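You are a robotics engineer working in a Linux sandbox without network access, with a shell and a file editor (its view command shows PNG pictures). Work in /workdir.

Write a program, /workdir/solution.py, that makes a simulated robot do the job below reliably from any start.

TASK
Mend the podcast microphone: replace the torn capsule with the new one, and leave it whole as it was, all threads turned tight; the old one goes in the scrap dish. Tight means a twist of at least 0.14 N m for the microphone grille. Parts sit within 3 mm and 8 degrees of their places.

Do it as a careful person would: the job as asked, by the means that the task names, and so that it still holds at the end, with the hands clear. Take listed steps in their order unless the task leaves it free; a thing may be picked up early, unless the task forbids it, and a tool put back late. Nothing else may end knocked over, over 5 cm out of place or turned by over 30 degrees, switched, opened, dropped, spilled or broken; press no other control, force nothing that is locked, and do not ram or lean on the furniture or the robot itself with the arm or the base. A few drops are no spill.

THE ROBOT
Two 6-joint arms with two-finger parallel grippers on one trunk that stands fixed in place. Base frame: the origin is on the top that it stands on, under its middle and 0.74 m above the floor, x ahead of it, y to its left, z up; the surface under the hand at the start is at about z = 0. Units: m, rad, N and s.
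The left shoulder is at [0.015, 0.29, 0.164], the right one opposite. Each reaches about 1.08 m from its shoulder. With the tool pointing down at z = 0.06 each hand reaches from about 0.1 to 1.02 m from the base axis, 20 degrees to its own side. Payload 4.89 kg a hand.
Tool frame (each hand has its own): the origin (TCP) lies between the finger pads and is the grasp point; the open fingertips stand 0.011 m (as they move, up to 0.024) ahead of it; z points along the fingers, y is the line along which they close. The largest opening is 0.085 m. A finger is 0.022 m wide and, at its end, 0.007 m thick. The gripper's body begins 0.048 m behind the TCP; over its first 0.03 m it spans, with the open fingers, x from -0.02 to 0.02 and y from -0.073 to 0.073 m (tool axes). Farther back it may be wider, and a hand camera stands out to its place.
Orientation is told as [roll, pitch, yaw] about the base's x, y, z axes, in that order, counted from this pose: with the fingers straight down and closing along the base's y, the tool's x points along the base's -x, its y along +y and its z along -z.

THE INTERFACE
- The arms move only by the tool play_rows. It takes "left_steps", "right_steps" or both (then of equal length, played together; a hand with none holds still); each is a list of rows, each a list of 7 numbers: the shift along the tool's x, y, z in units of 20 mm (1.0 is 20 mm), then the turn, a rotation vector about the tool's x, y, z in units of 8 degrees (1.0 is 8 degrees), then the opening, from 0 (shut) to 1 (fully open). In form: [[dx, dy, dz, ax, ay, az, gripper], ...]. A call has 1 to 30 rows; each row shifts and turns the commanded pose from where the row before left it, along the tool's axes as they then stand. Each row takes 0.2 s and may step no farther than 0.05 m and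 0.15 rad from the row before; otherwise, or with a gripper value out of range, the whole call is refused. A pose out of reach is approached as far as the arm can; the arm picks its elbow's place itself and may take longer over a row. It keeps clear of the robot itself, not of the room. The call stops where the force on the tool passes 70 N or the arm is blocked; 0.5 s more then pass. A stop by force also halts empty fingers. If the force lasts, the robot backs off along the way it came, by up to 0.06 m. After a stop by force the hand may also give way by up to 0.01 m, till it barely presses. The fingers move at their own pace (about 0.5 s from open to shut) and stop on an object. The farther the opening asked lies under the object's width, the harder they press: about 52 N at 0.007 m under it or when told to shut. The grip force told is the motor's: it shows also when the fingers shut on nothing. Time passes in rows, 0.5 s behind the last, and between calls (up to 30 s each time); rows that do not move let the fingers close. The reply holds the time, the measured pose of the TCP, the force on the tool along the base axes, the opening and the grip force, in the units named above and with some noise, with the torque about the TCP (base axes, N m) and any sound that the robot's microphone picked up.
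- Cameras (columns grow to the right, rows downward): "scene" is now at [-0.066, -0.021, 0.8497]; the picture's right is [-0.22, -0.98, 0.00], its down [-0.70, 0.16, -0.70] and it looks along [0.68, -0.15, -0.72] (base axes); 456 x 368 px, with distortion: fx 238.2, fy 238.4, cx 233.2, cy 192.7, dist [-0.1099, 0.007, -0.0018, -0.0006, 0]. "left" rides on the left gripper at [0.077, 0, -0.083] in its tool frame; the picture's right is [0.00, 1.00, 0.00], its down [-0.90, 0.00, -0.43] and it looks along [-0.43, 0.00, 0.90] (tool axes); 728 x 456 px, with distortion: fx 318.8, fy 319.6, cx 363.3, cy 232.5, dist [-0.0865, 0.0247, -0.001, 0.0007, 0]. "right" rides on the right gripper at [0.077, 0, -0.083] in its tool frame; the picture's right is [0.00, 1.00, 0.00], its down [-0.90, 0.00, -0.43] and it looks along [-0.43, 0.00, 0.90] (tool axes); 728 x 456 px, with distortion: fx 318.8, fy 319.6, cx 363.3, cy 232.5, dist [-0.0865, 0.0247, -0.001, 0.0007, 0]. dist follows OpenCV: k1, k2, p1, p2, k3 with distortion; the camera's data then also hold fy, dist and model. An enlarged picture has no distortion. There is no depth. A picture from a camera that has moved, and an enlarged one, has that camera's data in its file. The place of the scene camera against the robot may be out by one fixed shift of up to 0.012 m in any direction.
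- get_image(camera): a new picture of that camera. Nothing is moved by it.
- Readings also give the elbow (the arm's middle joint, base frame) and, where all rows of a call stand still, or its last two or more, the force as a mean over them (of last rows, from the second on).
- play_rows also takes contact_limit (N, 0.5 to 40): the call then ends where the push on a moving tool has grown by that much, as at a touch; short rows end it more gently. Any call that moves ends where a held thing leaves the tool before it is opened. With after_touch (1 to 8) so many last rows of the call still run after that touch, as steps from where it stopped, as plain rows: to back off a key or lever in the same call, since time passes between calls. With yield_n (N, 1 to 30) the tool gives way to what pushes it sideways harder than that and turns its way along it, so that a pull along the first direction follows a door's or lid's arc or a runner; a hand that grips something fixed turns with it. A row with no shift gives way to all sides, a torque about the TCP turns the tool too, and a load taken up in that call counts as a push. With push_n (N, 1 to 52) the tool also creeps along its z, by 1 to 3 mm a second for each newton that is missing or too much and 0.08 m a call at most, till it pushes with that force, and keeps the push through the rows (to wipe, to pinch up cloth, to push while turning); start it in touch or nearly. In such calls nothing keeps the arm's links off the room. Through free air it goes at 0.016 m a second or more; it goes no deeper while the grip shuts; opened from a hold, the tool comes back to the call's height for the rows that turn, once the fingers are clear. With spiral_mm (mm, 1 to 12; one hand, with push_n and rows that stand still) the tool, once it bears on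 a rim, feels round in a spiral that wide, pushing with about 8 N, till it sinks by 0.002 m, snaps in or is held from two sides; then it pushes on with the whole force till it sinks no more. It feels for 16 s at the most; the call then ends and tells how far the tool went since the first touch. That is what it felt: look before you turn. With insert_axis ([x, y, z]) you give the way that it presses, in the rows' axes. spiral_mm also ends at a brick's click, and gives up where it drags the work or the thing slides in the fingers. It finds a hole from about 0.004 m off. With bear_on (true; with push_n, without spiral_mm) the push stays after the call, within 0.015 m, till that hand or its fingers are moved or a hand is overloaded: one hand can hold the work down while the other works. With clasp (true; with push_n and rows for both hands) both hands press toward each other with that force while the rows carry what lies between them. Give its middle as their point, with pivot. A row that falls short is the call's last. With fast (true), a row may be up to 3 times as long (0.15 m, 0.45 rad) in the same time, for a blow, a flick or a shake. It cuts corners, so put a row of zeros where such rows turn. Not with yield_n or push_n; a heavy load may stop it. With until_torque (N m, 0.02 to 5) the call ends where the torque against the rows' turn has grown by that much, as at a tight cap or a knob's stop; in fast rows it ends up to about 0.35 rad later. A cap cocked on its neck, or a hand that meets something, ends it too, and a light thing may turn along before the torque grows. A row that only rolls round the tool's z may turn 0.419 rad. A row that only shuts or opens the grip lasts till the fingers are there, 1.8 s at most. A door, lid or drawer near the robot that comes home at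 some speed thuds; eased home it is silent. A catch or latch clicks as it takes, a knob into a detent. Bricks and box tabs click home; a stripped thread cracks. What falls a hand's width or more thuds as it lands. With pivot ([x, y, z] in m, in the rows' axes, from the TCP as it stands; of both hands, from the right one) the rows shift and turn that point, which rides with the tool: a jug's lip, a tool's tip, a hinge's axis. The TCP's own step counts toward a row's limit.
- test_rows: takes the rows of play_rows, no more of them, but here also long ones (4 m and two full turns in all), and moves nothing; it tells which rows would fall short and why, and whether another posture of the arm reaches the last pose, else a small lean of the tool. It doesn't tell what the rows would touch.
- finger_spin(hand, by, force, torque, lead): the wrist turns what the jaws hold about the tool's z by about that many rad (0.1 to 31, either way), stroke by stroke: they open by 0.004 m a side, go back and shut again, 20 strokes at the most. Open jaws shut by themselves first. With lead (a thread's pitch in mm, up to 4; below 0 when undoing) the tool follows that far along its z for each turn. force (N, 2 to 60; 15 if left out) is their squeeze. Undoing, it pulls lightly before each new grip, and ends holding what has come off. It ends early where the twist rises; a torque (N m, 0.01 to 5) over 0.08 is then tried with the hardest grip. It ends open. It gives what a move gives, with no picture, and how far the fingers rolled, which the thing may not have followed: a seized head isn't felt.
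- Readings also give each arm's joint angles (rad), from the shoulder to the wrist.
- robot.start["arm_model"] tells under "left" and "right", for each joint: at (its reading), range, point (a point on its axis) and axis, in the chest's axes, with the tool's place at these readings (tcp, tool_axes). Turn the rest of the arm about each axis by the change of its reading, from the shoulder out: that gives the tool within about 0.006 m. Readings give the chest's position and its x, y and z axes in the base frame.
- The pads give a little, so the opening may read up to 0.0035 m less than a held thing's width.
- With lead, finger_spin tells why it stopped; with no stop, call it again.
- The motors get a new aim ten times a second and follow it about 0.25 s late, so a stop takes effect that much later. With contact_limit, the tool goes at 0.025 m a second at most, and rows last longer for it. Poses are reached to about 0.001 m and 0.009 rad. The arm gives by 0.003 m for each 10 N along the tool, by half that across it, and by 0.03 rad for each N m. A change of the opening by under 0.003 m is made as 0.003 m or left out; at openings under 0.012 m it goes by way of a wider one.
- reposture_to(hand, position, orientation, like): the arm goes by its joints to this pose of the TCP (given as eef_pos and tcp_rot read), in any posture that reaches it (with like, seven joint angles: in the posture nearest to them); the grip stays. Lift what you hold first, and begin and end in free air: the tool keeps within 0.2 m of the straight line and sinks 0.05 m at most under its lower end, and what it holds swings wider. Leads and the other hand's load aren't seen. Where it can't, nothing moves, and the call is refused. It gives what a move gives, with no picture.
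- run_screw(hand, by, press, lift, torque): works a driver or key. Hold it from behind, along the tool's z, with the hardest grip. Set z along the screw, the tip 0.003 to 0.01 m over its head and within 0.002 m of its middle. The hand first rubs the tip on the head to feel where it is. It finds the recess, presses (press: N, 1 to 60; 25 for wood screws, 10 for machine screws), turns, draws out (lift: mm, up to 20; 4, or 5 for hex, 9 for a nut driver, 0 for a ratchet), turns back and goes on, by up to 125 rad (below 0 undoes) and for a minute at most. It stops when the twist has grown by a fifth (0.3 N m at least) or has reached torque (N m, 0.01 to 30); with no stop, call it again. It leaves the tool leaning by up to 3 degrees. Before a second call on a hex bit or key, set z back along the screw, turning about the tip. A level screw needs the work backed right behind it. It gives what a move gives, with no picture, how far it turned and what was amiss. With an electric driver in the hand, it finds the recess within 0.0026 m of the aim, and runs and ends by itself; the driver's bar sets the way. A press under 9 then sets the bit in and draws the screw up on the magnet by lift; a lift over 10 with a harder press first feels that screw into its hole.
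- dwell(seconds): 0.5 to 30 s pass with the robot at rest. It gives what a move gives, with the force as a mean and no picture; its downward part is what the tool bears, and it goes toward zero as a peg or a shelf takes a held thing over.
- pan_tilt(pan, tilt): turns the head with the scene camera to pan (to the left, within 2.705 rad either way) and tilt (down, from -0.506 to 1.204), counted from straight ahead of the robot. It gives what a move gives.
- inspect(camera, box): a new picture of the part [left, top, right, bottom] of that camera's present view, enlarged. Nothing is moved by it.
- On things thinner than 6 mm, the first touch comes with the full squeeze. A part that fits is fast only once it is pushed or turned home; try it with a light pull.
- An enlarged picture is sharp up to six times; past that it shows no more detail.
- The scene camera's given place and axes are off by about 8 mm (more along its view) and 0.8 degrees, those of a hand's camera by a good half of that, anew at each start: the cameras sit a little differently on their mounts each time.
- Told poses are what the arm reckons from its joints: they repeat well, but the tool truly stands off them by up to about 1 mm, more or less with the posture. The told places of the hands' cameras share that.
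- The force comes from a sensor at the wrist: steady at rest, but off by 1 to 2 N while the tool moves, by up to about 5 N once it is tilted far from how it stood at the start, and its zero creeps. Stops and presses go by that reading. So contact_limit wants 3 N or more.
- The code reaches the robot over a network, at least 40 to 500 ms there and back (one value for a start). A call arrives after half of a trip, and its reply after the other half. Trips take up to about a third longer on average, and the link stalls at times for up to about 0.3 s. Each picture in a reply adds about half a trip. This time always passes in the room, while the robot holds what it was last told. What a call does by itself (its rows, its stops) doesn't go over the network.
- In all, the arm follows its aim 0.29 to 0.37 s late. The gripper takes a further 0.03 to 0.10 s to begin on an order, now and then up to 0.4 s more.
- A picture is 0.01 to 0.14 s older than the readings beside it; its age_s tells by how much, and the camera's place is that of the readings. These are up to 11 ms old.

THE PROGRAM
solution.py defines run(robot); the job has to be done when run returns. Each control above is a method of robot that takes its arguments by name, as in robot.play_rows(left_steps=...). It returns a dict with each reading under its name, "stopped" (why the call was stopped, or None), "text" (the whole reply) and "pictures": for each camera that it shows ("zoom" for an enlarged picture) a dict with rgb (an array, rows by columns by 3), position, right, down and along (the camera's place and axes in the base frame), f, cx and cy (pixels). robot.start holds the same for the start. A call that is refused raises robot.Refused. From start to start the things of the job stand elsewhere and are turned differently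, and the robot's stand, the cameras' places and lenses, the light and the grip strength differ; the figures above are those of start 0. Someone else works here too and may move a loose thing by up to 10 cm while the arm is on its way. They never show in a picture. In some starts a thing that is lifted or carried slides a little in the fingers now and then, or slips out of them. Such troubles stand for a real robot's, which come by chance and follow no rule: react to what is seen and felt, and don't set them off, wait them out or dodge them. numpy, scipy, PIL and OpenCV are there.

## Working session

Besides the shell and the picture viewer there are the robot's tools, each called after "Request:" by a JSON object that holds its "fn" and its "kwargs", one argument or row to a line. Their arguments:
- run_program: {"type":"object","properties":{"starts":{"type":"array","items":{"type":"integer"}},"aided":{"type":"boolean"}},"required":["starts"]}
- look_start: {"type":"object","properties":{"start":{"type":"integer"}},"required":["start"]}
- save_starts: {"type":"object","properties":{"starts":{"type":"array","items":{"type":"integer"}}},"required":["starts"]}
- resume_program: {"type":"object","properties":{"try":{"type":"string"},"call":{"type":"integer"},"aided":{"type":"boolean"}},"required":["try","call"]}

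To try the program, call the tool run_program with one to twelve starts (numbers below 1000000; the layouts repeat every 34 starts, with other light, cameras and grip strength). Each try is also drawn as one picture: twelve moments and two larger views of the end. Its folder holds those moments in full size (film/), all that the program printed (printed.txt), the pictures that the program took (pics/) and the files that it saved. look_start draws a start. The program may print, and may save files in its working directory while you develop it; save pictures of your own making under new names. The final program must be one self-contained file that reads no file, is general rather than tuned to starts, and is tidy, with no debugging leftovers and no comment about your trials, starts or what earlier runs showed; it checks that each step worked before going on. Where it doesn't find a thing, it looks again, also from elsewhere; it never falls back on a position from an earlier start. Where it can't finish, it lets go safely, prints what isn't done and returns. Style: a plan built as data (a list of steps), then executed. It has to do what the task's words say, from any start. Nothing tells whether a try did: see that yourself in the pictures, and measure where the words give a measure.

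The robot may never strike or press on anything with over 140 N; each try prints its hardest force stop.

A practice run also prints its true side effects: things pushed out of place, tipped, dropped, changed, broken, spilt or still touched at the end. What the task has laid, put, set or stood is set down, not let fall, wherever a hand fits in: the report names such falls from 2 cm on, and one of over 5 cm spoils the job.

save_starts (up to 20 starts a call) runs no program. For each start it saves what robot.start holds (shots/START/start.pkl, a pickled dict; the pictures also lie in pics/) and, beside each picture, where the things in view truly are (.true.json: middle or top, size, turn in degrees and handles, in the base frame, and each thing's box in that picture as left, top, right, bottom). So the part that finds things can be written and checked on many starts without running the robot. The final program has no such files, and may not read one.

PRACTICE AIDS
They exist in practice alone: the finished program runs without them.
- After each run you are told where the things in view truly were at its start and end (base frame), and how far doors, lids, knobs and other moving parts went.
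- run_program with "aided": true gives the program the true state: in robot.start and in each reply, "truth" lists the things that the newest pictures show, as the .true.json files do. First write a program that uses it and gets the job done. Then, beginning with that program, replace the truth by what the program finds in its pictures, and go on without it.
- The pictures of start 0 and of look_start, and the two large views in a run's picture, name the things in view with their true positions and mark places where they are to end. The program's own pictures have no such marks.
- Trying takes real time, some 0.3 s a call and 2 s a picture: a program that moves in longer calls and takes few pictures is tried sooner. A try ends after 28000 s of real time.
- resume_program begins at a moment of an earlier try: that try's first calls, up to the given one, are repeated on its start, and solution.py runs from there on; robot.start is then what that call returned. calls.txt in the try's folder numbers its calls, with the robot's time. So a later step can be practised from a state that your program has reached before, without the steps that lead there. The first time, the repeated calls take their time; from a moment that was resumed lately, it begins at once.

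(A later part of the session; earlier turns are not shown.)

Request:
{"fn": "run_program", "kwargs": {
  "starts": [2,3,6,7,17,20],
  "aided": true
}}

```text
start 2: the program ran to its end; ended at 365 s after 221 calls; force stops 0; side effects: none; picture: runs/012_start2/film.png
truly, at the start (base frame, m): foam windscreen middle [0.59, -0.015, 0.164], turned 90.0 degrees; new capsule middle [0.62, 0.185, 0.045], turned 90.0 degrees; microphone grille middle [0.59, -0.015, 0.153], turned 90.0 degrees; scrap dish top [0.61, -0.215, 0.014], turned 90.0 degrees; microphone leaflet middle [0.205, -0.073, 0.133], turned 99.0 degrees; podcast microphone middle [0.59, -0.015, 0.074], turned 90.0 degrees; scrap dish middle [0.61, -0.215, 0.021], turned 90.0 degrees
truly, at the end (base frame, m): foam windscreen middle [0.588, -0.016, 0.164], turned 90.0 degrees; new capsule middle [0.588, -0.016, 0.151], turned 95.0 degrees; microphone grille middle [0.588, -0.016, 0.153], turned 99.0 degrees; torn capsule middle [0.609, -0.215, 0.036], turned 90.0 degrees; scrap dish top [0.61, -0.215, 0.014], turned 90.0 degrees; podcast microphone middle [0.588, -0.016, 0.074], turned 95.0 degrees; podcast microphone tray middle [0.52, -0.015, 0.016], turned 90.0 degrees; scrap dish middle [0.61, -0.215, 0.021], turned 90.0 degrees; microphone leaflet middle [0.205, -0.073, 0.133], turned 99.0 degrees
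truly, parts that move: reel deck zero button slides from 0 (shut) to 2 (open) mm: -0 at the start, -0 to -0 on the way, -0 at the end; reel deck stop button slides from 0 (shut) to 2 (open) mm: -0 at the start, -0 to -0 on the way, -0 at the end; reel deck play button slides from 0 (shut) to 2 (open) mm: -0 at the start, -0 to -0 on the way, -0 at the end
03, 0.04, -0.15] w 0.0476 g 52.0  stopped in row 11 (right hand): the torque grew by the amount asked; the commanded pose is
      truth side grille seated None microphone grille [0.588, -0.016, 0.153] 114.0 0
{'name': 'microphone grille', 'centre': [0.588, -0.016, 0.153], 'size': [0.048, 0.048, 0.066], 'yaw': 114.0, 'tilt': 0, 'foot_top_z': [0.12, 0.186]} 96.0
tight t318.0 r [0.5879, -0.0159, 0.1673] [0.0, 0.002, 0.414] F [-0.5, -0.6, 0.6] T [0.11, -0.07, 0.2] w 0.0476 g 51.7  
tight t319.6 r [0.5879, -0.0159, 0.1673] [0.0, 0.002, 0.346] F [-0.3, -0.9, 0.8] T [0.11, -0.05, 0.23] w 0.0476 g 51.9  
tight t321.1 r [0.5879, -0.0159, 0.1673] [0.0, 0.002, 0.279] F [-0.6, -1.0, 1.5] T [0.08, -0.08, 0.26] w 0.0476 g 51.6  
tight t322.7 r [0.5879, -0.0159, 0.1673] [0.0, 0.002, 0.217] F [0.2, -0.7, 0.6] T [0.05, 0.05, 0.57] w 0.0476 g 51.2  
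{'name': 'microphone grille', 'centre': [0.588, -0.016, 0.153], 'size': [0.048, 0.048, 0.066], 'yaw': 99.0, 'tilt': 0, 'foot_top_z': [0.12, 0.186]} 95.0
gripped foam windscreen t335.9 r [0.4657, -0.2976, 0.0531] [0.0, 0.0, 0.025] F [-0.2, -0.8, 2.9] T [0.1, 0.09, 0.04] w 0.046 g 2.4  
      truth carry foam windscreen None foam windscreen [0.582, -0.016, 0.239] 90.0 0
      truth side foam windscreen None foam windscreen [0.588, -0.016, 0.224] 90.0 0
aligned foam windscreen t344.5 r [0.5934, -0.0158, 0.2348] [0.0, 0.0, 0.024] F [-0.4, 0.0, 1.0] T [0.0, -0.06, 0.01] w 0.046 g 2.3  
foam on t347.4 r [0.5933, -0.0158, 0.2268] [0.0, 0.0, 0.024] F [-0.4, -1.0, 6.1] T [0.07, 0.03, 0.02] w 0.046 g 3.4  
eased t349.4 r [0.5933, -0.0158, 0.2267] [0.0, 0.0, 0.024] F [-0.0, -0.7, 1.2] T [0.08, -0.02, 0.01] w 0.0538 g 1.7  
foam on t352.0 r [0.5931, -0.0157, 0.2226] [-0.005, -0.002, 0.021] F [-2.5, -1.5, 17.5] T [-0.02, 0.13, 0.08] w 0.0573 g 27.6  
foam on t354.0 r [0.5942, -0.0153, 0.2159] [-0.001, -0.005, 0.023] F [-2.7, -3.1, 25.8] T [0.09, 0.07, 0.24] w 0.0585 g 32.9  
      truth side whole1 None foam windscreen [0.588, -0.016, 0.164] 90.0 0
{'name': 'foam windscreen', 'centre': [0.588, -0.016, 0.164], 'size': [0.06, 0.06, 0.064], 'yaw': 90.0, 'tilt': 0, 'foot_top_z': [0.132, 0.196]}
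pressed t362.9 r [0.588, -0.0162, 0.2189] [0.002, 0.004, 0.026] F [0.0, 0.1, 1.3] T [-0.02, -0.1, 0.01] w 0.0207 g 0.1  stopped in row 6 (right hand): the force on the tool changed by as much as was asked; the 
{'name': 'foam windscreen', 'centre': [0.588, -0.016, 0.164], 'size': [0.06, 0.06, 0.064], 'yaw': 90.0, 'tilt': 0, 'foot_top_z': [0.132, 0.196]}

start 3: the program ran to its end; ended at 329 s after 225 calls; force stops 0; side effects: none; picture: runs/012_start3/film.png
truly, at the start (base frame, m): foam windscreen middle [0.59, -0.015, 0.164], turned 90.0 degrees; new capsule middle [0.62, 0.185, 0.045], turned 90.0 degrees; microphone grille middle [0.59, -0.015, 0.153], turned 90.0 degrees; scrap dish top [0.61, -0.215, 0.014], turned 90.0 degrees; podcast microphone middle [0.59, -0.015, 0.074], turned 90.0 degrees; scrap dish middle [0.61, -0.215, 0.021], turned 90.0 degrees; podcast microphone tray middle [0.52, -0.015, 0.016], turned 90.0 degrees
truly, at the end (base frame, m): foam windscreen middle [0.584, -0.012, 0.164], turned 100.0 degrees; new capsule middle [0.584, -0.012, 0.151], turned 112.0 degrees; microphone grille middle [0.584, -0.012, 0.153], turned 122.0 degrees; torn capsule middle [0.61, -0.215, 0.036], turned 90.0 degrees; scrap dish top [0.61, -0.215, 0.014], turned 90.0 degrees; podcast microphone middle [0.584, -0.012, 0.074], turned 112.0 degrees; podcast microphone tray middle [0.52, -0.015, 0.016], turned 90.0 degrees; scrap dish middle [0.61, -0.215, 0.021], turned 90.0 degrees; microphone leaflet middle [0.213, -0.083, 0.133], turned 89.0 degrees
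truly, parts that move: reel deck zero button slides from 0 (shut) to 2 (open) mm: -0 at the start, -0 to -0 on the way, -0 at the end; reel deck stop button slides from 0 (shut) to 2 (open) mm: -0 at the start, -0 to -0 on the way, -0 at the end; reel deck play button slides from 0 (shut) to 2 (open) mm: -0 at the start, -0 to -0 on the way, -0 at the end
.06, 0.21] w 0.0477 g 45.5  
tight t286.1 r [0.5838, -0.0121, 0.1683] [0.005, 0.002, 0.07] F [0.1, -0.2, 0.3] T [0.04, -0.03, 0.24] w 0.0477 g 45.6  
{'name': 'microphone grille', 'centre': [0.584, -0.012, 0.153], 'size': [0.048, 0.048, 0.066], 'yaw': 120.0, 'tilt': 0, 'foot_top_z': [0.12, 0.186]} 112.0
gripped foam windscreen t297.1 r [0.4642, -0.2965, 0.052] [0.004, -0.002, 0.016] F [-0.2, -0.0, 2.4] T [-0.07, 0.05, 0.0] w 0.0454 g 2.5  
      truth carry foam windscreen None foam windscreen [0.58, -0.012, 0.239] 95.0 0
      truth side foam windscreen None foam windscreen [0.585, -0.012, 0.225] 95.0 0
aligned foam windscreen t304.4 r [0.5888, -0.0123, 0.2347] [0.002, 0.0, 0.014] F [-0.3, 0.5, 0.0] T [-0.09, -0.07, 0.01] w 0.0454 g 2.5  
foam on t306.9 r [0.5885, -0.0124, 0.2263] [0.002, 0.0, 0.014] F [0.4, -0.3, 5.0] T [0.01, 0.09, 0.01] w 0.0454 g 2.3  stopped in row 5 (right hand): the held thing left the tool; the commanded pose is now the
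eased t308.0 r [0.5885, -0.0124, 0.2263] [0.002, 0.0, 0.014] F [0.8, -0.0, 0.8] T [0.01, 0.08, 0.01] w 0.0557 g 1.3  
foam on t310.5 r [0.5886, -0.0122, 0.2165] [0.0, 0.0, 0.014] F [-0.3, 0.2, 6.4] T [-0.13, -0.01, 0.13] w 0.0573 g 9.8  
foam on t312.2 r [0.5886, -0.0119, 0.2068] [0.002, 0.002, 0.014] F [-0.1, 0.6, 5.9] T [0.09, 0.06, 0.01] w 0.057 g 9.2  
foam on t313.9 r [0.5885, -0.0122, 0.1971] [0.002, 0.002, 0.014] F [0.4, 0.3, 5.7] T [0.03, 0.04, 0.02] w 0.057 g 9.0  
foam on t315.7 r [0.5888, -0.012, 0.1869] [0.002, 0.0, 0.012] F [0.6, 0.5, 5.7] T [-0.09, 0.02, 0.03] w 0.057 g 9.0  
foam on t317.4 r [0.589, -0.012, 0.1777] [0.002, 0.0, 0.012] F [0.0, -0.2, 5.1] T [-0.05, -0.02, -0.02] w 0.057 g 8.3  
foam on t319.1 r [0.589, -0.0118, 0.1672] [0.002, 0.0, 0.012] F [0.2, 0.5, 5.9] T [-0.11, 0.03, -0.02] w 0.057 g 9.2  
foam on t320.9 r [0.589, -0.0119, 0.1617] [0.002, -0.004, 0.01] F [0.6, -0.4, 12.4] T [-0.06, 0.04, -0.07] w 0.057 g 9.2  
      truth side whole1 None foam windscreen [0.584, -0.012, 0.164] 100.0 0
{'name': 'foam windscreen', 'centre': [0.584, -0.012, 0.164], 'size': [0.06, 0.06, 0.064], 'yaw': 100.0, 'tilt': 0, 'foot_top_z': [0.132, 0.196]}
pressed t328.0 r [0.5836, -0.0119, 0.2192] [0.002, -0.002, 0.01] F [0.2, 0.2, 1.3] T [-0.02, -0.03, 0.01] w 0.0198 g 0.0  stopped in row 6 (right hand): the force on the tool changed by as much as was asked; the 
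{'name': 'foam windscreen', 'centre': [0.584, -0.012, 0.164], 'size': [0.06, 0.06, 0.064], 'yaw': 100.0, 'tilt': 0, 'foot_top_z': [0.132, 0.196]}

start 6: the program crashed; ended at 141 s after 82 calls; force stops 0; side effects: mic body is still touched; picture: runs/012_start6/film.png
truly, at the start (base frame, m): foam windscreen middle [0.59, -0.115, 0.164], turned 90.0 degrees; new capsule middle [0.62, 0.085, 0.045], turned 90.0 degrees; microphone grille middle [0.59, -0.115, 0.153], turned 90.0 degrees; scrap dish top [0.61, -0.315, 0.014], turned 90.0 degrees; microphone leaflet middle [0.194, -0.111, 0.133], turned 81.0 degrees; podcast microphone middle [0.59, -0.115, 0.074], turned 90.0 degrees
truly, at the end (base frame, m): inner pop screen middle [0.586, -0.117, 0.153], turned 93.0 degrees; foam windscreen middle [0.46, -0.395, 0.042], turned 90.0 degrees; new capsule middle [0.62, 0.085, 0.045], turned 90.0 degrees; microphone grille middle [0.459, -0.184, 0.043], turned -86.0 degrees; scrap dish top [0.61, -0.315, 0.014], turned 90.0 degrees; podcast microphone middle [0.586, -0.116, 0.074], turned 91.0 degrees; podcast microphone tray middle [0.52, -0.115, 0.016], turned 90.0 degrees; scrap dish middle [0.61, -0.315, 0.021], turned 90.0 degrees; microphone leaflet middle [0.225, -0.121, 0.133], turned 87.0 degrees
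truly, parts that move: reel deck play button slides from 0 (shut) to 2 (open) mm: -0 at the start, -0 to -0 on the way, -0 at the end
am None microphone grille [0.587, -0.116, 0.153] 90.0 0
      truth off foam None podcast microphone [0.587, -0.116, 0.074] 90.0 0
parked t43.2 r [0.4603, -0.3949, 0.0509] [0.002, -0.002, -0.002] F [0.0, 0.1, -0.2] T [-0.03, -0.01, 0.01] w 0.0444 g 2.8  stopped in row 4 (right hand): the force on the tool changed by as much as was asked; the 
      truth top grille None foam windscreen [0.46, -0.395, 0.042] 90.0 0
      truth top grille None microphone leaflet [0.225, -0.121, 0.133] 87.0 0
unscrew t61.3 r [0.5868, -0.1157, 0.1653] [-0.002, -0.002, 3.051] F [0.2, 1.2, -7.7] T [-0.1, -0.1, -0.01] w 0.0472 g 24.5  
unscrew t74.4 r [0.5864, -0.1157, 0.1668] [0.0, -0.004, 3.051] F [1.0, 0.0, -5.5] T [-0.02, 0.02, 0.01] w 0.0472 g 24.6  
unscrew t86.4 r [0.5868, -0.1156, 0.1685] [-0.004, 0.0, 3.048] F [0.9, 0.0, -5.6] T [0.03, 0.05, 0.0] w 0.0472 g 24.4  
unscrew t97.6 r [0.5867, -0.1157, 0.1716] [0.0, -0.003, 3.051] F [-0.7, 0.2, -1.0] T [-0.01, -0.07, 0.0] w 0.0472 g 24.5  
      truth off grille None microphone grille [0.587, -0.116, 0.156] -86.0 0
parked t110.5 r [0.4605, -0.2856, 0.032] [-0.001, -0.002, 0.0] F [-0.4, 0.0, 0.9] T [-0.06, -0.07, 0.02] w 0.0433 g 0.2  stopped in row 5 (right hand): the force on the tool changed by as much as was asked; the 
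screen t119.9 r [0.5876, -0.1155, 0.166] [-0.002, 0.002, 0.0] F [-0.5, -0.7, -0.4] T [-0.08, -0.05, 0.0] w 0.0476 g 52.3  
      truth off screen None inner pop screen [0.586, -0.116, 0.153] 92.0 0
      truth off screen None microphone grille [0.587, -0.116, 0.216] -86.0 1
      truth off screen None podcast microphone [0.585, -0.116, 0.074] 90.0 0
parked t128.5 r [0.4601, -0.1845, 0.0527] [-0.002, 0.002, 0.0] F [0.1, 0.0, 0.4] T [-0.02, 0.04, 0.0] w 0.0472 g 51.7  stopped in row 3 (right hand): the force on the tool changed by as much as was asked; the 
      truth top old None microphone grille [0.459, -0.184, 0.043] -86.0 0
hold t140.7 l [0.5857, -0.1158, 0.0847] [0.005, -1.134, -1.576] F [5.6, 2.2, 5.9] T [0.14, 0.4, -1.3] w 0.0463 g 51.5  
Traceback (most recent call last):
  File "solution.py", line 181, in run
    try: job()
         ~~~^^
  File "solution.py", line 134, in job
    yaw = rad(known['torn capsule']['yaw'] - 90)
              ~~~~~^^^^^^^^^^^^^^^^
KeyError: 'torn capsule'

start 7: the program ran to its end; ended at 185 s after 112 calls; force stops 0; side effects: mic leaflet is still touched; picture: runs/012_start7/film.png
truly, at the start (base frame, m): foam windscreen middle [0.59, 0.035, 0.164], turned 90.0 degrees; new capsule middle [0.62, 0.235, 0.045], turned 90.0 degrees; microphone grille middle [0.59, 0.035, 0.153], turned 90.0 degrees; scrap dish top [0.61, -0.165, 0.014], turned 90.0 degrees; scrap dish middle [0.61, -0.165, 0.021], turned 90.0 degrees; podcast microphone middle [0.59, 0.035, 0.074], turned 90.0 degrees; podcast microphone tray middle [0.52, 0.035, 0.016], turned 90.0 degrees
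truly, at the end (base frame, m): inner pop screen middle [0.46, -0.035, 0.035], turned 90.0 degrees; foam windscreen middle [0.46, -0.246, 0.042], turned 90.0 degrees; new capsule middle [0.62, 0.235, 0.045], turned 90.0 degrees; microphone grille middle [0.46, -0.136, 0.043], turned 98.0 degrees; scrap dish top [0.61, -0.165, 0.014], turned 90.0 degrees; podcast microphone middle [0.586, 0.033, 0.074], turned 90.0 degrees; podcast microphone tray middle [0.52, 0.035, 0.016], turned 90.0 degrees; scrap dish middle [0.61, -0.165, 0.021], turned 90.0 degrees
truly, parts that move: reel deck zero button slides from 0 (shut) to 2 (open) mm: -0 at the start, -0 to -0 on the way, -0 at the end; reel deck stop button slides from 0 (shut) to 2 (open) mm: -0 at the start, -0 to -0 on the way, -0 at the end; reel deck play button slides from 0 (shut) to 2 (open) mm: -0 at the start, -0 to -0 on the way, -0 at the end
0.0473 g 21.4  
      truth off grille None inner pop screen [0.586, 0.032, 0.153] 90.0 0
      truth off grille None microphone grille [0.587, 0.033, 0.234] 97.0 0
parked t111.3 r [0.4598, -0.1354, 0.0562] [-0.002, -0.002, -0.001] F [-0.2, 0.1, -0.3] T [0.0, -0.02, -0.01] w 0.0473 g 21.2  stopped in row 4 (right hand): the force on the tool changed by as much as was asked; the 
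      truth top screen None microphone grille [0.46, -0.136, 0.043] 98.0 0
screen t120.8 r [0.5858, 0.0323, 0.1668] [-0.002, 0.0, -0.002] F [-0.0, -0.1, 0.6] T [0.0, 0.02, 0.0] w 0.0385 g 21.6  
      truth off screen None inner pop screen [0.587, 0.032, 0.213] 90.0 0
      truth off screen None torn capsule [0.586, 0.033, 0.151] 90.0 0
parked t129.9 r [0.4596, -0.0355, 0.0485] [0.002, 0.003, -0.002] F [0.2, 0.3, 1.4] T [-0.04, 0.02, -0.01] w 0.0385 g 21.6  stopped in row 3 (right hand): the force on the tool changed by as much as was asked; the 
      truth top old None inner pop screen [0.46, -0.035, 0.035] 90.0 0
hold t142.4 l [0.5866, 0.0331, 0.0851] [0.004, -1.14, -1.576] F [-5.0, 6.9, 11.3] T [0.39, 0.11, -0.47] w 0.0465 g 55.1  
old t145.8 r [0.5863, 0.0331, 0.1668] [0.0, 0.002, -0.002] F [-0.1, -0.4, 0.7] T [-0.03, -0.02, -0.01] w 0.0288 g 55.8  
pull t147.3 r [0.5862, 0.0331, 0.1668] [0.0, 0.003, 0.0] F [0.6, 0.5, -7.1] T [-0.02, 0.0, 0.01] w 0.0288 g 55.3  
pull t148.9 r [0.5861, 0.0328, 0.1668] [0.002, 0.003, 0.0] F [0.6, 0.0, -16.8] T [-0.07, 0.07, 0.02] w 0.0288 g 56.1  
HEARD t150.4 r [0.5869, 0.0336, 0.1762] [0.002, 0.002, -0.002] F [-0.2, -0.2, -3.2] T [-0.06, -0.02, -0.01] w 0.0288 g 55.9 pop 
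pull t150.4 r [0.5869, 0.0336, 0.1762] [0.002, 0.002, -0.002] F [-0.2, -0.2, -3.2] T [-0.06, -0.02, -0.01] w 0.0288 g 55.9 pop 
      truth held old None torn capsule [0.586, 0.033, 0.184] 90.0 2
      truth dish None torn capsule [0.611, -0.165, 0.124] 90.0 2
parked t167.5 r [0.6115, -0.1644, 0.0519] [0.0, 0.003, -0.002] F [0.2, 0.1, 1.3] T [-0.01, 0.02, 0.01] w 0.0288 g 56.0  stopped in row 3 (right hand): the force on the tool changed by as much as was asked; the 
      truth dish after None torn capsule [0.61, -0.165, 0.036] 90.0 0
STOP t181.6 r [0.6123, 0.2344, 0.0819] [0.004, -0.005, 0.007] F [0.3, 0.5, -0.4] T [-0.1, 0.04, -0.01] w 0.0447 g 0.1  stopped in row 4 (right hand): the arm was blocked (upper arm on something outside); the c
TROUBLE stopped in row 4 (right hand): the arm was blocked (upper arm on something outside); the commanded pose is now the measured one

start 17: the program ran to its end; ended at 329 s after 232 calls; force stops 0; side effects: none; picture: runs/012_start17/film.png
truly, at the start (base frame, m): foam windscreen middle [0.54, -0.065, 0.164], turned 90.0 degrees; new capsule middle [0.57, 0.135, 0.045], turned 90.0 degrees; microphone grille middle [0.54, -0.065, 0.153], turned 90.0 degrees; scrap dish top [0.56, -0.265, 0.014], turned 90.0 degrees; scrap dish middle [0.56, -0.265, 0.021], turned 90.0 degrees; podcast microphone middle [0.54, -0.065, 0.074], turned 90.0 degrees; microphone leaflet middle [0.178, -0.096, 0.133], turned 86.0 degrees; podcast microphone tray middle [0.47, -0.065, 0.016], turned 90.0 degrees
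truly, at the end (base frame, m): foam windscreen middle [0.535, -0.068, 0.164], turned 79.0 degrees; new capsule middle [0.535, -0.068, 0.151], turned 91.0 degrees; microphone grille middle [0.535, -0.068, 0.153], turned 102.0 degrees; torn capsule middle [0.559, -0.266, 0.036], turned 90.0 degrees; scrap dish top [0.56, -0.265, 0.014], turned 90.0 degrees; podcast microphone middle [0.535, -0.068, 0.074], turned 92.0 degrees; podcast microphone tray middle [0.47, -0.065, 0.016], turned 90.0 degrees; scrap dish middle [0.56, -0.265, 0.021], turned 90.0 degrees; microphone leaflet middle [0.196, -0.103, 0.133], turned 91.0 degrees
truly, parts that move: reel deck zero button slides from 0 (shut) to 2 (open) mm: -0 at the start, -0 to -0 on the way, -0 at the end; reel deck stop button slides from 0 (shut) to 2 (open) mm: -0 at the start, -0 to -0 on the way, -0 at the end; reel deck play button slides from 0 (shut) to 2 (open) mm: -0 at the start, -0 to -0 on the way, -0 at the end
 [0.005, 0.011, 0.016] F [-0.8, 4.4, -0.5] T [-0.06, -0.06, 0.31] w 0.0468 g 28.0  
tight t286.1 r [0.5321, -0.0677, 0.1683] [0.005, 0.012, -0.051] F [-4.2, 4.5, -0.1] T [-0.12, -0.02, 0.56] w 0.0468 g 28.7  
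{'name': 'microphone grille', 'centre': [0.535, -0.068, 0.153], 'size': [0.048, 0.048, 0.066], 'yaw': 101.0, 'tilt': 0, 'foot_top_z': [0.12, 0.186]} 92.0
gripped foam windscreen t297.0 r [0.4105, -0.3476, 0.0523] [-0.006, 0.0, 0.009] F [-0.9, -0.1, 1.5] T [0.0, -0.09, 0.01] w 0.0468 g 2.3  
      truth carry foam windscreen None foam windscreen [0.534, -0.068, 0.238] 86.0 0
      truth side foam windscreen None foam windscreen [0.536, -0.068, 0.224] 86.0 0
aligned foam windscreen t304.4 r [0.5367, -0.0678, 0.2357] [-0.003, 0.0, 0.01] F [-0.2, 0.0, -0.4] T [0.01, -0.04, 0.03] w 0.0468 g 1.8  
foam on t306.6 r [0.5369, -0.0678, 0.2273] [-0.003, 0.0, 0.01] F [-0.9, 0.3, 4.6] T [-0.09, -0.04, 0.05] w 0.0468 g 2.0  
eased t307.7 r [0.537, -0.0677, 0.225] [-0.003, 0.0, 0.01] F [-0.4, 0.5, 0.8] T [-0.08, -0.05, 0.06] w 0.0529 g 1.4  
foam on t309.4 r [0.5368, -0.0674, 0.2201] [-0.005, -0.003, 0.005] F [-0.4, -0.6, 10.6] T [-0.11, -0.16, -0.01] w 0.0563 g 19.4  
foam on t311.1 r [0.5369, -0.0678, 0.2111] [0.003, -0.002, 0.0] F [-2.3, -1.5, 14.9] T [-0.1, -0.03, -0.18] w 0.0571 g 26.2  
foam on t312.9 r [0.5365, -0.0677, 0.2005] [0.0, -0.005, 0.002] F [-2.8, -1.4, 14.3] T [-0.15, -0.09, -0.11] w 0.0563 g 23.5  
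foam on t314.6 r [0.5367, -0.0676, 0.1904] [0.0, 0.0, 0.003] F [-3.3, -1.4, 13.7] T [-0.04, 0.15, 0.01] w 0.0563 g 22.4  
foam on t316.3 r [0.5364, -0.0675, 0.1795] [0.0, 0.0, 0.007] F [-2.2, -1.1, 12.4] T [-0.13, 0.07, 0.02] w 0.0563 g 21.9  
foam on t318.1 r [0.5368, -0.0676, 0.1687] [0.0, 0.0, 0.005] F [-2.1, -0.8, 12.4] T [-0.1, 0.01, -0.01] w 0.0563 g 22.8  
foam on t319.8 r [0.5366, -0.0676, 0.1597] [0.002, 0.0, 0.007] F [-1.4, -0.3, 13.2] T [-0.05, -0.02, 0.06] w 0.056 g 25.0  
      truth side whole1 None foam windscreen [0.535, -0.068, 0.164] 79.0 0
{'name': 'foam windscreen', 'centre': [0.535, -0.068, 0.164], 'size': [0.06, 0.06, 0.064], 'yaw': 79.0, 'tilt': 0, 'foot_top_z': [0.132, 0.196]}
pressed t327.4 r [0.5355, -0.0675, 0.2197] [0.002, 0.001, 0.009] F [-0.3, 0.5, 0.7] T [-0.05, -0.15, 0.03] w 0.0196 g 0.1  stopped in row 6 (right hand): the force on the tool changed by as much as was asked; the 
{'name': 'foam windscreen', 'centre': [0.535, -0.068, 0.164], 'size': [0.06, 0.06, 0.064], 'yaw': 79.0, 'tilt': 0, 'foot_top_z': [0.132, 0.196]}

start 20: the program ran to its end; ended at 402 s after 219 calls; force stops 0; side effects: none; picture: runs/012_start20/film.png
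truly, at the start (base frame, m): foam windscreen middle [0.54, -0.065, 0.164], turned 90.0 degrees; new capsule middle [0.57, 0.135, 0.045], turned 90.0 degrees; microphone grille middle [0.54, -0.065, 0.153], turned 90.0 degrees; scrap dish top [0.56, -0.265, 0.014], turned 90.0 degrees; scrap dish middle [0.56, -0.265, 0.021], turned 90.0 degrees; podcast microphone middle [0.54, -0.065, 0.074], turned 90.0 degrees; podcast microphone tray middle [0.47, -0.065, 0.016], turned 90.0 degrees
truly, at the end (base frame, m): foam windscreen middle [0.537, -0.067, 0.164], turned 90.0 degrees; new capsule middle [0.537, -0.067, 0.151], turned 93.0 degrees; microphone grille middle [0.537, -0.067, 0.153], turned 100.0 degrees; torn capsule middle [0.546, -0.268, 0.02], turned 95.0 degrees; scrap dish top [0.56, -0.265, 0.014], turned 90.0 degrees; podcast microphone middle [0.537, -0.067, 0.074], turned 93.0 degrees; podcast microphone tray middle [0.47, -0.065, 0.016], turned 90.0 degrees; scrap dish middle [0.56, -0.265, 0.021], turned 90.0 degrees; microphone leaflet middle [0.181, -0.002, 0.133], turned 93.0 degrees
truly, parts that move: reel deck zero button slides from 0 (shut) to 2 (open) mm: -0 at the start, -0 to -0 on the way, -0 at the end; reel deck stop button slides from 0 (shut) to 2 (open) mm: -0 at the start, -0 to -0 on the way, -0 at the end; reel deck play button slides from 0 (shut) to 2 (open) mm: -0 at the start, -0 to -0 on the way, -0 at the end
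0.0476 g 34.7  stopped in row 11 (right hand): the torque grew by the amount asked; the commanded pose is
      truth side grille seated None microphone grille [0.537, -0.067, 0.153] 110.0 0
{'name': 'microphone grille', 'centre': [0.537, -0.067, 0.153], 'size': [0.048, 0.048, 0.066], 'yaw': 110.0, 'tilt': 0, 'foot_top_z': [0.12, 0.186]} 93.0
tight t351.3 r [0.5369, -0.0672, 0.1672] [0.002, -0.003, 0.363] F [0.0, -0.3, -0.0] T [0.02, -0.04, 0.23] w 0.0476 g 34.9  
tight t353.1 r [0.5369, -0.0672, 0.1672] [0.001, -0.003, 0.293] F [-0.3, 0.0, 0.2] T [-0.03, -0.07, 0.23] w 0.0476 g 34.7  
tight t354.8 r [0.5368, -0.0671, 0.1672] [0.002, -0.004, 0.234] F [-0.5, -0.5, 0.1] T [-0.04, -0.03, 0.61] w 0.0476 g 34.8  
{'name': 'microphone grille', 'centre': [0.537, -0.067, 0.153], 'size': [0.048, 0.048, 0.066], 'yaw': 100.0, 'tilt': 0, 'foot_top_z': [0.12, 0.186]} 93.0
gripped foam windscreen t369.2 r [0.4097, -0.3463, 0.0531] [0.0, 0.0, 0.002] F [-0.8, 0.1, 1.7] T [0.01, 0.03, 0.04] w 0.046 g 3.6  
      truth carry foam windscreen None foam windscreen [0.534, -0.067, 0.239] 90.0 0
      truth side foam windscreen None foam windscreen [0.537, -0.067, 0.225] 90.0 0
aligned foam windscreen t378.3 r [0.5392, -0.0673, 0.2357] [0.0, 0.0, 0.002] F [-0.1, -0.2, 0.0] T [0.01, -0.02, 0.03] w 0.046 g 2.8  
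foam on t381.8 r [0.5402, -0.067, 0.2276] [0.0, -0.002, 0.002] F [-0.6, -0.4, 5.0] T [0.06, -0.03, 0.02] w 0.046 g 2.9  
eased t383.6 r [0.5402, -0.0669, 0.2274] [0.0, 0.0, 0.002] F [-0.4, -0.2, 0.5] T [0.05, -0.08, 0.01] w 0.0532 g 1.1  
foam on t385.7 r [0.5408, -0.0671, 0.221] [0.003, 0.003, 0.004] F [0.1, -1.7, 13.6] T [0.12, 0.23, 0.06] w 0.0584 g 26.8  
foam on t387.7 r [0.5401, -0.0669, 0.2133] [0.007, -0.009, 0.005] F [-1.3, -1.3, 18.4] T [0.25, -0.18, 0.12] w 0.0588 g 28.9  
foam on t389.8 r [0.5403, -0.0671, 0.2095] [0.002, -0.012, 0.007] F [-4.2, -2.8, 30.6] T [-0.07, -0.07, 0.02] w 0.0596 g 29.3  
      truth side whole1 None foam windscreen [0.537, -0.067, 0.164] 90.0 0
{'name': 'foam windscreen', 'centre': [0.537, -0.067, 0.164], 'size': [0.06, 0.06, 0.064], 'yaw': 90.0, 'tilt': 0, 'foot_top_z': [0.132, 0.196]}
pressed t399.9 r [0.5368, -0.0664, 0.2191] [0.0, 0.002, 0.002] F [0.0, -0.1, 0.6] T [0.04, -0.02, 0.03] w 0.02 g 0.3  stopped in row 6 (right hand): the force on the tool changed by as much as was asked; the 
{'name': 'foam windscreen', 'centre': [0.537, -0.067, 0.164], 'size': [0.06, 0.06, 0.064], 'yaw': 90.0, 'tilt': 0, 'foot_top_z': [0.132, 0.196]}
```

```bash
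cd /workdir; ls; ls dev runs; cat dev/a1.py
```

```text
dev
pics
runs
shots
solution.py
start0
dev:
a1.py
com.py
e1.py
e2.py
e3.py
e4.py
e5.py
e6.py
e7.py
e8.py
lib0.py
mont.py

runs:
002_start1
004_start1
005_start1
006_start1
007_start1
008_start1
008_start14
009_start1
010_start1
011_start1
012_start17
012_start2
012_start20
012_start3
012_start6
012_start7
import numpy as np, cv2, pickle, time
from scipy.spatial.transform import Rotation
DOWN = np.diag([-1.0, 1.0, -1.0]); UP = np.array([0, 0, 1.0])
def pose(yaw=0.0, pitch=0.0, roll=0.0): return Rotation.from_euler('xyz', [roll, pitch, yaw]).as_matrix() @ DOWN
rad = np.radians
class Trouble(Exception): pass
class Arm:
    def __init__(s, st, side):
        s.st, s.side = st, side; s.opening = min(0.085, s.read('gripper_width')); s.sync()
    def read(s, k): return s.st['last'][f'{s.side}_{k}']
    @property
    def pos(s): return np.array(s.read('eef_pos'))
    @property
    def rot(s): r, p, y = s.read('tcp_rot'); return pose(y, p, r)
    @property
    def force(s): return np.array(s.st['last'].get(s.side + '_mean force', s.read('contact_force')))
    def sync(s): s.p, s.R = s.pos, s.rot
    def show(s, tag=''):
        o = s.st['last']; h = s.side
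        print(f"{tag} t{o['time']} {h[0]}", o[h + '_eef_pos'], o[h + '_tcp_rot'], 'F', s.force.round(1).tolist(), 'T', o[h + '_torque'], 'w', o[h + '_gripper_width'], 'g', o[h + '_gripper_force'], o.get('heard', ''), (o['stopped'] or '')[:90])
    def play(s, poses, still=0, **k):
        rows, p, R = [], s.p, s.R
        for q, Q in poses:
            rows.append([*(R.T @ (q - p) / 0.02), *(Rotation.from_matrix(R.T @ Q).as_rotvec() / rad(8)), s.opening / 0.085]); p, R = q, Q
        rows += [[0] * 6 + [s.opening / 0.085]] * still
        rows = np.array(rows).tolist()
        for i in range(0, len(rows), 30):
            o = s.st['last'] = s.st['robot'].play_rows(**{s.side + '_steps': rows[i:i + 30]}, **k)
            if o.get('heard'): s.show('HEARD')
            if o['stopped']:
                s.sync(); return o['stopped']
        s.p, s.R = p, R
    def line(s, p0, R0, p1, R1, step):
        rv = Rotation.from_matrix(R0.T @ R1).as_rotvec()
        n = max(1, int(np.ceil(max(np.linalg.norm(p1 - p0) / step, np.linalg.norm(rv) / 0.14))))
        return [(p0 + (p1 - p0) * i / n, R0 @ Rotation.from_rotvec(rv * i / n).as_matrix()) for i in range(1, n + 1)]
    def move(s, *pts, R=None, step=0.04, opening=None, still=0, **k):
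        if opening is not None: s.opening = opening
        poses, p, Q = [], s.p, s.R
        for q in pts:
            q = np.array(q, float); poses += s.line(p, Q, q, Q if R is None else R, step); p, Q = poses[-1]
        return s.play(poses, still, **k)
    def go(s, *pts, **k):
        for q in pts:
            for i in range(3):
                stop = s.move(q, **k)
                if not stop: break
                s.show('STOP')
                if 'left the tool' not in stop or (s.read('gripper_width') - s.opening < 0.0007 and s.opening != 0.046) or s.read('gripper_width') < 0.01: raise Trouble(stop)
    def shift(s, dz, **k): return s.move(s.p + UP * dz, **k)
    def grip(s, w): s.opening = w; return s.play([], 1)
    def turn(s, a, dz=0, step=0.4, still=0, **k):
        n = int(np.ceil(abs(a) / step))
        return s.play([(s.p + UP * dz * i / n, Rotation.from_rotvec(UP * a * i / n).as_matrix() @ s.R) for i in range(1, n + 1)], still, **k)

def run(robot):
    st = {'robot': robot, 'last': robot.start}
    R, L = Arm(st, 'right'), Arm(st, 'left')
    known = {}; shots = []
    def note(o, tag):
        for t in o['truth']:
            if 'centre' not in t or 'size' not in t: continue
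            k = known.get(t['name'])
            if k is None or np.abs(np.subtract(k['centre'], t['centre'])).max() > 0.0015 or abs(k['tilt'] - t['tilt']) > 1:
                print('      truth', tag, o.get('time'), t['name'], t['centre'], t['yaw'], t['tilt'])
            known[t['name']] = t
    def look(arm, tag, p=None, half=None):
        if p is None: o = robot.get_image(camera=arm.side); pic = o['pictures'][arm.side]
        else:
            Q = arm.rot; c = arm.pos + Q @ [0.077, 0, -0.083]
            q = np.array([[0, 1, 0], [-0.9035, 0, -0.4286], [-0.4286, 0, 0.9035]]) @ Q.T @ (np.array(p) - c)
            u, v, hh = 363 + 319 * q[0] / q[2], 232 + 319 * q[1] / q[2], 319 * half / q[2]
            o = robot.inspect(camera=arm.side, box=[int(x) for x in (max(0, u - hh * 1.6), max(0, v - hh), min(728, u + hh * 1.6), min(456, v + hh))]); pic = o['pictures']['zoom']
        note(o, tag)
        shots.append(dict(tag=tag, side=arm.side, pic={**pic, 'rgb': cv2.imencode('.png', pic['rgb'])[1]}, truth=o['truth'], tools={a.side: (a.pos, a.rot, a.read('gripper_width')) for a in (R, L)}))
    def xy(n): return np.array(known[n]['centre']) * [1, 1, 0]
    def M(): return xy('podcast microphone')
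    note(robot.start, 'start')
    variant = int(round(robot.start['left_eef_pos'][0] * 1e4)) % 4
    foam_w = [0.055, 0.054, 0.053, 0.052][variant]
    RO = pose(rad(-90), rad(-60))
    def observe(): L.go(M() + [0, 0.25, 0.17] - RO @ [0.077, 0, -0.083], R=RO, opening=0.085)
    def standby(): L.go(M() + [-0.1, 0.36, 0.3], R=RO)
    def hover(z, tag, half=0.075):
        for i in range(3):
            m = M(); R.go(m + UP * z, R=pose(), still=1); look(R, tag, m + UP * 0.13, half)
            if np.linalg.norm(M() - m) < 0.005: return
    def park(P, zlow, opening, z):
        R.go(P + UP * R.p[2], R=pose(), step=0.03); R.go(P + UP * zlow, step=0.03)
        R.shift(-0.045, step=0.01, contact_limit=3); R.show('parked')
        R.grip(opening); R.go(P + UP * z)
    def fetch(name, z, opening, w, half):
        for i in range(3):
            P = xy(name); R.go(P + UP * R.p[2], R=pose(), opening=opening); R.go(P + UP * (z + 0.075), still=1)
            look(R, 'fetch ' + name); look(R, 'fetchzoom ' + name, known[name]['centre'], half)
            if np.linalg.norm(xy(name) - P) < 0.005: break
        if known[name]['tilt'] > 10: raise Trouble(name + ' lies')
        R.go(xy(name) + UP * z, step=0.02); R.grip(w); R.show('gripped ' + name)
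    def align(name, zfoot, half):
        m = M(); zt = R.p[2]
        R.go(R.p * [1, 1, 0] + UP * 0.25, m + UP * 0.25, step=0.03); observe()
        look(R, 'carry ' + name)
        k = known[name]; R.go(R.p + M() - xy(name) + UP * (zfoot - k['foot_top_z'][0]), still=1, step=0.02)
        look(L, 'side ' + name, M() + UP * (zfoot - 0.003), half); look(R, 'own ' + name, M() + UP * (zfoot + 0.012), half + 0.012)
        R.show('aligned ' + name)
    def job():
        m0 = M(); standby()
        R.go(M() + UP * 0.33, R=pose(), still=1); look(R, 'survey')
        hover(0.25, 'cal')
        for yaw in (-120, 120):
            R.turn(rad(yaw) - R.read('tcp_rot')[2], still=1); look(R, 'cal', M() + UP * 0.13, 0.075)
        R.turn(-rad(120)); observe(); look(L, 'side whole', M() + UP * 0.11, 0.1)
        R.go(M() + UP * 0.170, R=pose(), opening=0.074, step=0.02); R.grip(foam_w); R.show(f'foam grip {foam_w}')
        for i in range(6):
            R.shift(0.011, step=0.0055); R.show('pull')
        R.grip(0.046); R.shift(0.012, still=1); look(L, 'off foam', M() + UP * 0.2, 0.06); look(R, 'held foam')
        park(m0 + [-0.13, -0.28, 0], 0.075, 0.076, 0.24)
        hover(0.24, 'top grille'); look(L, 'side grille0', M() + UP * 0.15, 0.045)
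        R.go(M() + UP * 0.165, R=pose(), opening=0.058, step=0.02); R.turn(-2.45)
        for k in range(6):
            R.grip(0.043); R.turn(5.5, 0.00087); R.shift(0.002, still=2); R.show('unscrew')
            if R.force[2] > -2.5: break
            R.opening = 0.058; R.shift(-0.002); R.turn(-5.5)
        R.shift(0.075, step=0.01); R.turn(-R.read('tcp_rot')[2] % -(2 * np.pi), still=1); look(L, 'off grille', M() + UP * 0.2, 0.06); look(R, 'held grille')
        park(m0 + [-0.13, -0.17, 0], 0.075, 0.066, 0.24)
        hover(0.23, 'top screen'); look(L, 'side screen0', M() + UP * 0.15, 0.045)
        R.go(M() + UP * 0.166, opening=0.052, step=0.02); R.grip(0.034); R.show('screen')
        R.shift(0.06, step=0.01, still=1); look(L, 'off screen', M() + UP * 0.18, 0.05); look(R, 'held screen')
        park(m0 + [-0.13, -0.07, 0], 0.065, 0.056, 0.23)
        hover(0.22, 'top old', 0.06); look(L, 'side old0', M() + UP * 0.145, 0.035)
        RH = pose(rad(-90), rad(-65)); H = M() + UP * 0.085
        L.go(H - RH[:, 2] * 0.07, R=RH, opening=0.07); L.go(H, step=0.02); L.grip(0.0); L.shift(-0.003); L.show('hold')
        look(R, 'top held', M() + UP * 0.14, 0.04)
        yaw = rad(known['torn capsule']['yaw'] - 90)
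        R.go(xy('torn capsule') + UP * 0.1665, R=pose(yaw), opening=0.042, step=0.02); R.grip(0.0); R.show('old')
        for i in range(12):
            R.shift(0.003, still=2); R.show('pull')
            if R.pos[2] > 0.175: break
        R.shift(0.025); L.grip(0.08); L.go(H - RH[:, 2] * 0.07); standby(); look(R, 'held old')
        for i in range(3):
            P = xy('scrap dish'); R.go(P + UP * R.p[2], R=pose(), step=0.03); R.go(P + UP * 0.14, step=0.03, still=1); look(R, 'dish')
            if np.linalg.norm(P - xy('scrap dish')) < 0.005: break
        park(xy('scrap dish'), 0.07, 0.042, 0.22); look(R, 'dish after')
        hover(0.2, 'top empty', 0.06); look(R, 'slot', M() + UP * 0.132, 0.028)
        yaw = rad(known['podcast microphone']['yaw'] - 90)
        fetch('new capsule', 0.0605, 0.044, 0.0, 0.03); R.shift(0.02, step=0.01); R.go(R.p, R=pose(yaw))
        align('new capsule', 0.143, 0.025)
        R.shift(-0.02, step=0.004, contact_limit=5); R.show('touch')
        for i in range(14):
            R.shift(-0.0025, still=2); R.show('push')
            if st['last'].get('heard') or R.force[2] > 48: break
        R.move(R.pos + UP * 0.001 - (R.pos - R.p) * [1, 1, 0], still=2); R.show('eased')
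        R.shift(0.003, still=2); R.show('tug'); R.shift(-0.003); R.grip(0.044); R.shift(0.06, still=1)
        look(L, 'side new0', M() + UP * 0.145, 0.035); look(R, 'top new', M() + UP * 0.13, 0.06); print(known['new capsule'])
        fetch('inner pop screen', 0.048, 0.056, 0.034, 0.04); align('inner pop screen', 0.178, 0.04)
        R.shift(-0.06, step=0.005, contact_limit=4); R.show('screen on'); R.grip(0.054); R.shift(0.07, still=1)
        look(L, 'side screen1', M() + UP * 0.15, 0.045); print(known['inner pop screen'])
        fetch('microphone grille', 0.056, 0.066, 0.043, 0.05); align('microphone grille', 0.184, 0.045)
        R.shift(-0.07, step=0.005, contact_limit=4); R.show('grille on'); look(L, 'side grille on', M() + UP * 0.14, 0.035); print(known['microphone grille'])
        R.turn(2.95); R.show('back')
        for k in range(6):
            R.shift(-0.005, step=0.002, contact_limit=4); R.show('pressed')
            stop = R.turn(-5.4, -0.00086, step=0.3, until_torque=0.1); R.show('screwed')
            if stop: break
            R.grip(0.058); R.turn(5.4); R.go(M() + UP * 0.167); R.grip(0.041)
        look(L, 'side grille seated', M() + UP * 0.14, 0.035); print(known['microphone grille'], known['podcast microphone']['yaw'])
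        if R.read('tcp_rot')[2] < -1.5:
            R.grip(0.058); R.turn(2.0); R.grip(0.041)
        for k in range(14):
            R.turn(-0.07, still=2); R.show('tight')
            if R.read('torque')[2] > [0.22, 0.22, 0.3, 0.5][variant]: break
        R.grip(0.062); R.shift(0.07); R.turn(-R.read('tcp_rot')[2] - 1e-3, still=1); look(L, 'side grille1', M() + UP * 0.15, 0.045); print(known['microphone grille'], known['podcast microphone']['yaw'])
        fetch('foam windscreen', 0.052, 0.078, 0.046, 0.055); align('foam windscreen', 0.192, 0.05)
        for i in range(8):
            stop = R.shift(-0.010, step=0.005, still=2); R.show('foam on')
            if i == 0: R.grip(foam_w); R.show('eased')
            if R.force[2] > 20: break
        R.grip(0.076); R.shift(0.09); look(L, 'side whole1', M() + UP * 0.15, 0.06); print(known['foam windscreen'])
        R.grip(0.02); R.go(M() + UP * 0.235); R.shift(-0.03, step=0.005, contact_limit=12); R.show('pressed'); R.shift(0.06)
        look(L, 'side whole2', M() + UP * 0.15, 0.06); print(known['foam windscreen'])
    try: job()
    except Trouble as e:
        print('TROUBLE', e); robot.dwell(seconds=2); look(R, 'trouble'); note(robot.get_image(camera='scene'), 'scene')
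    finally: pickle.dump(shots, open('shots.pkl', 'wb'))
```

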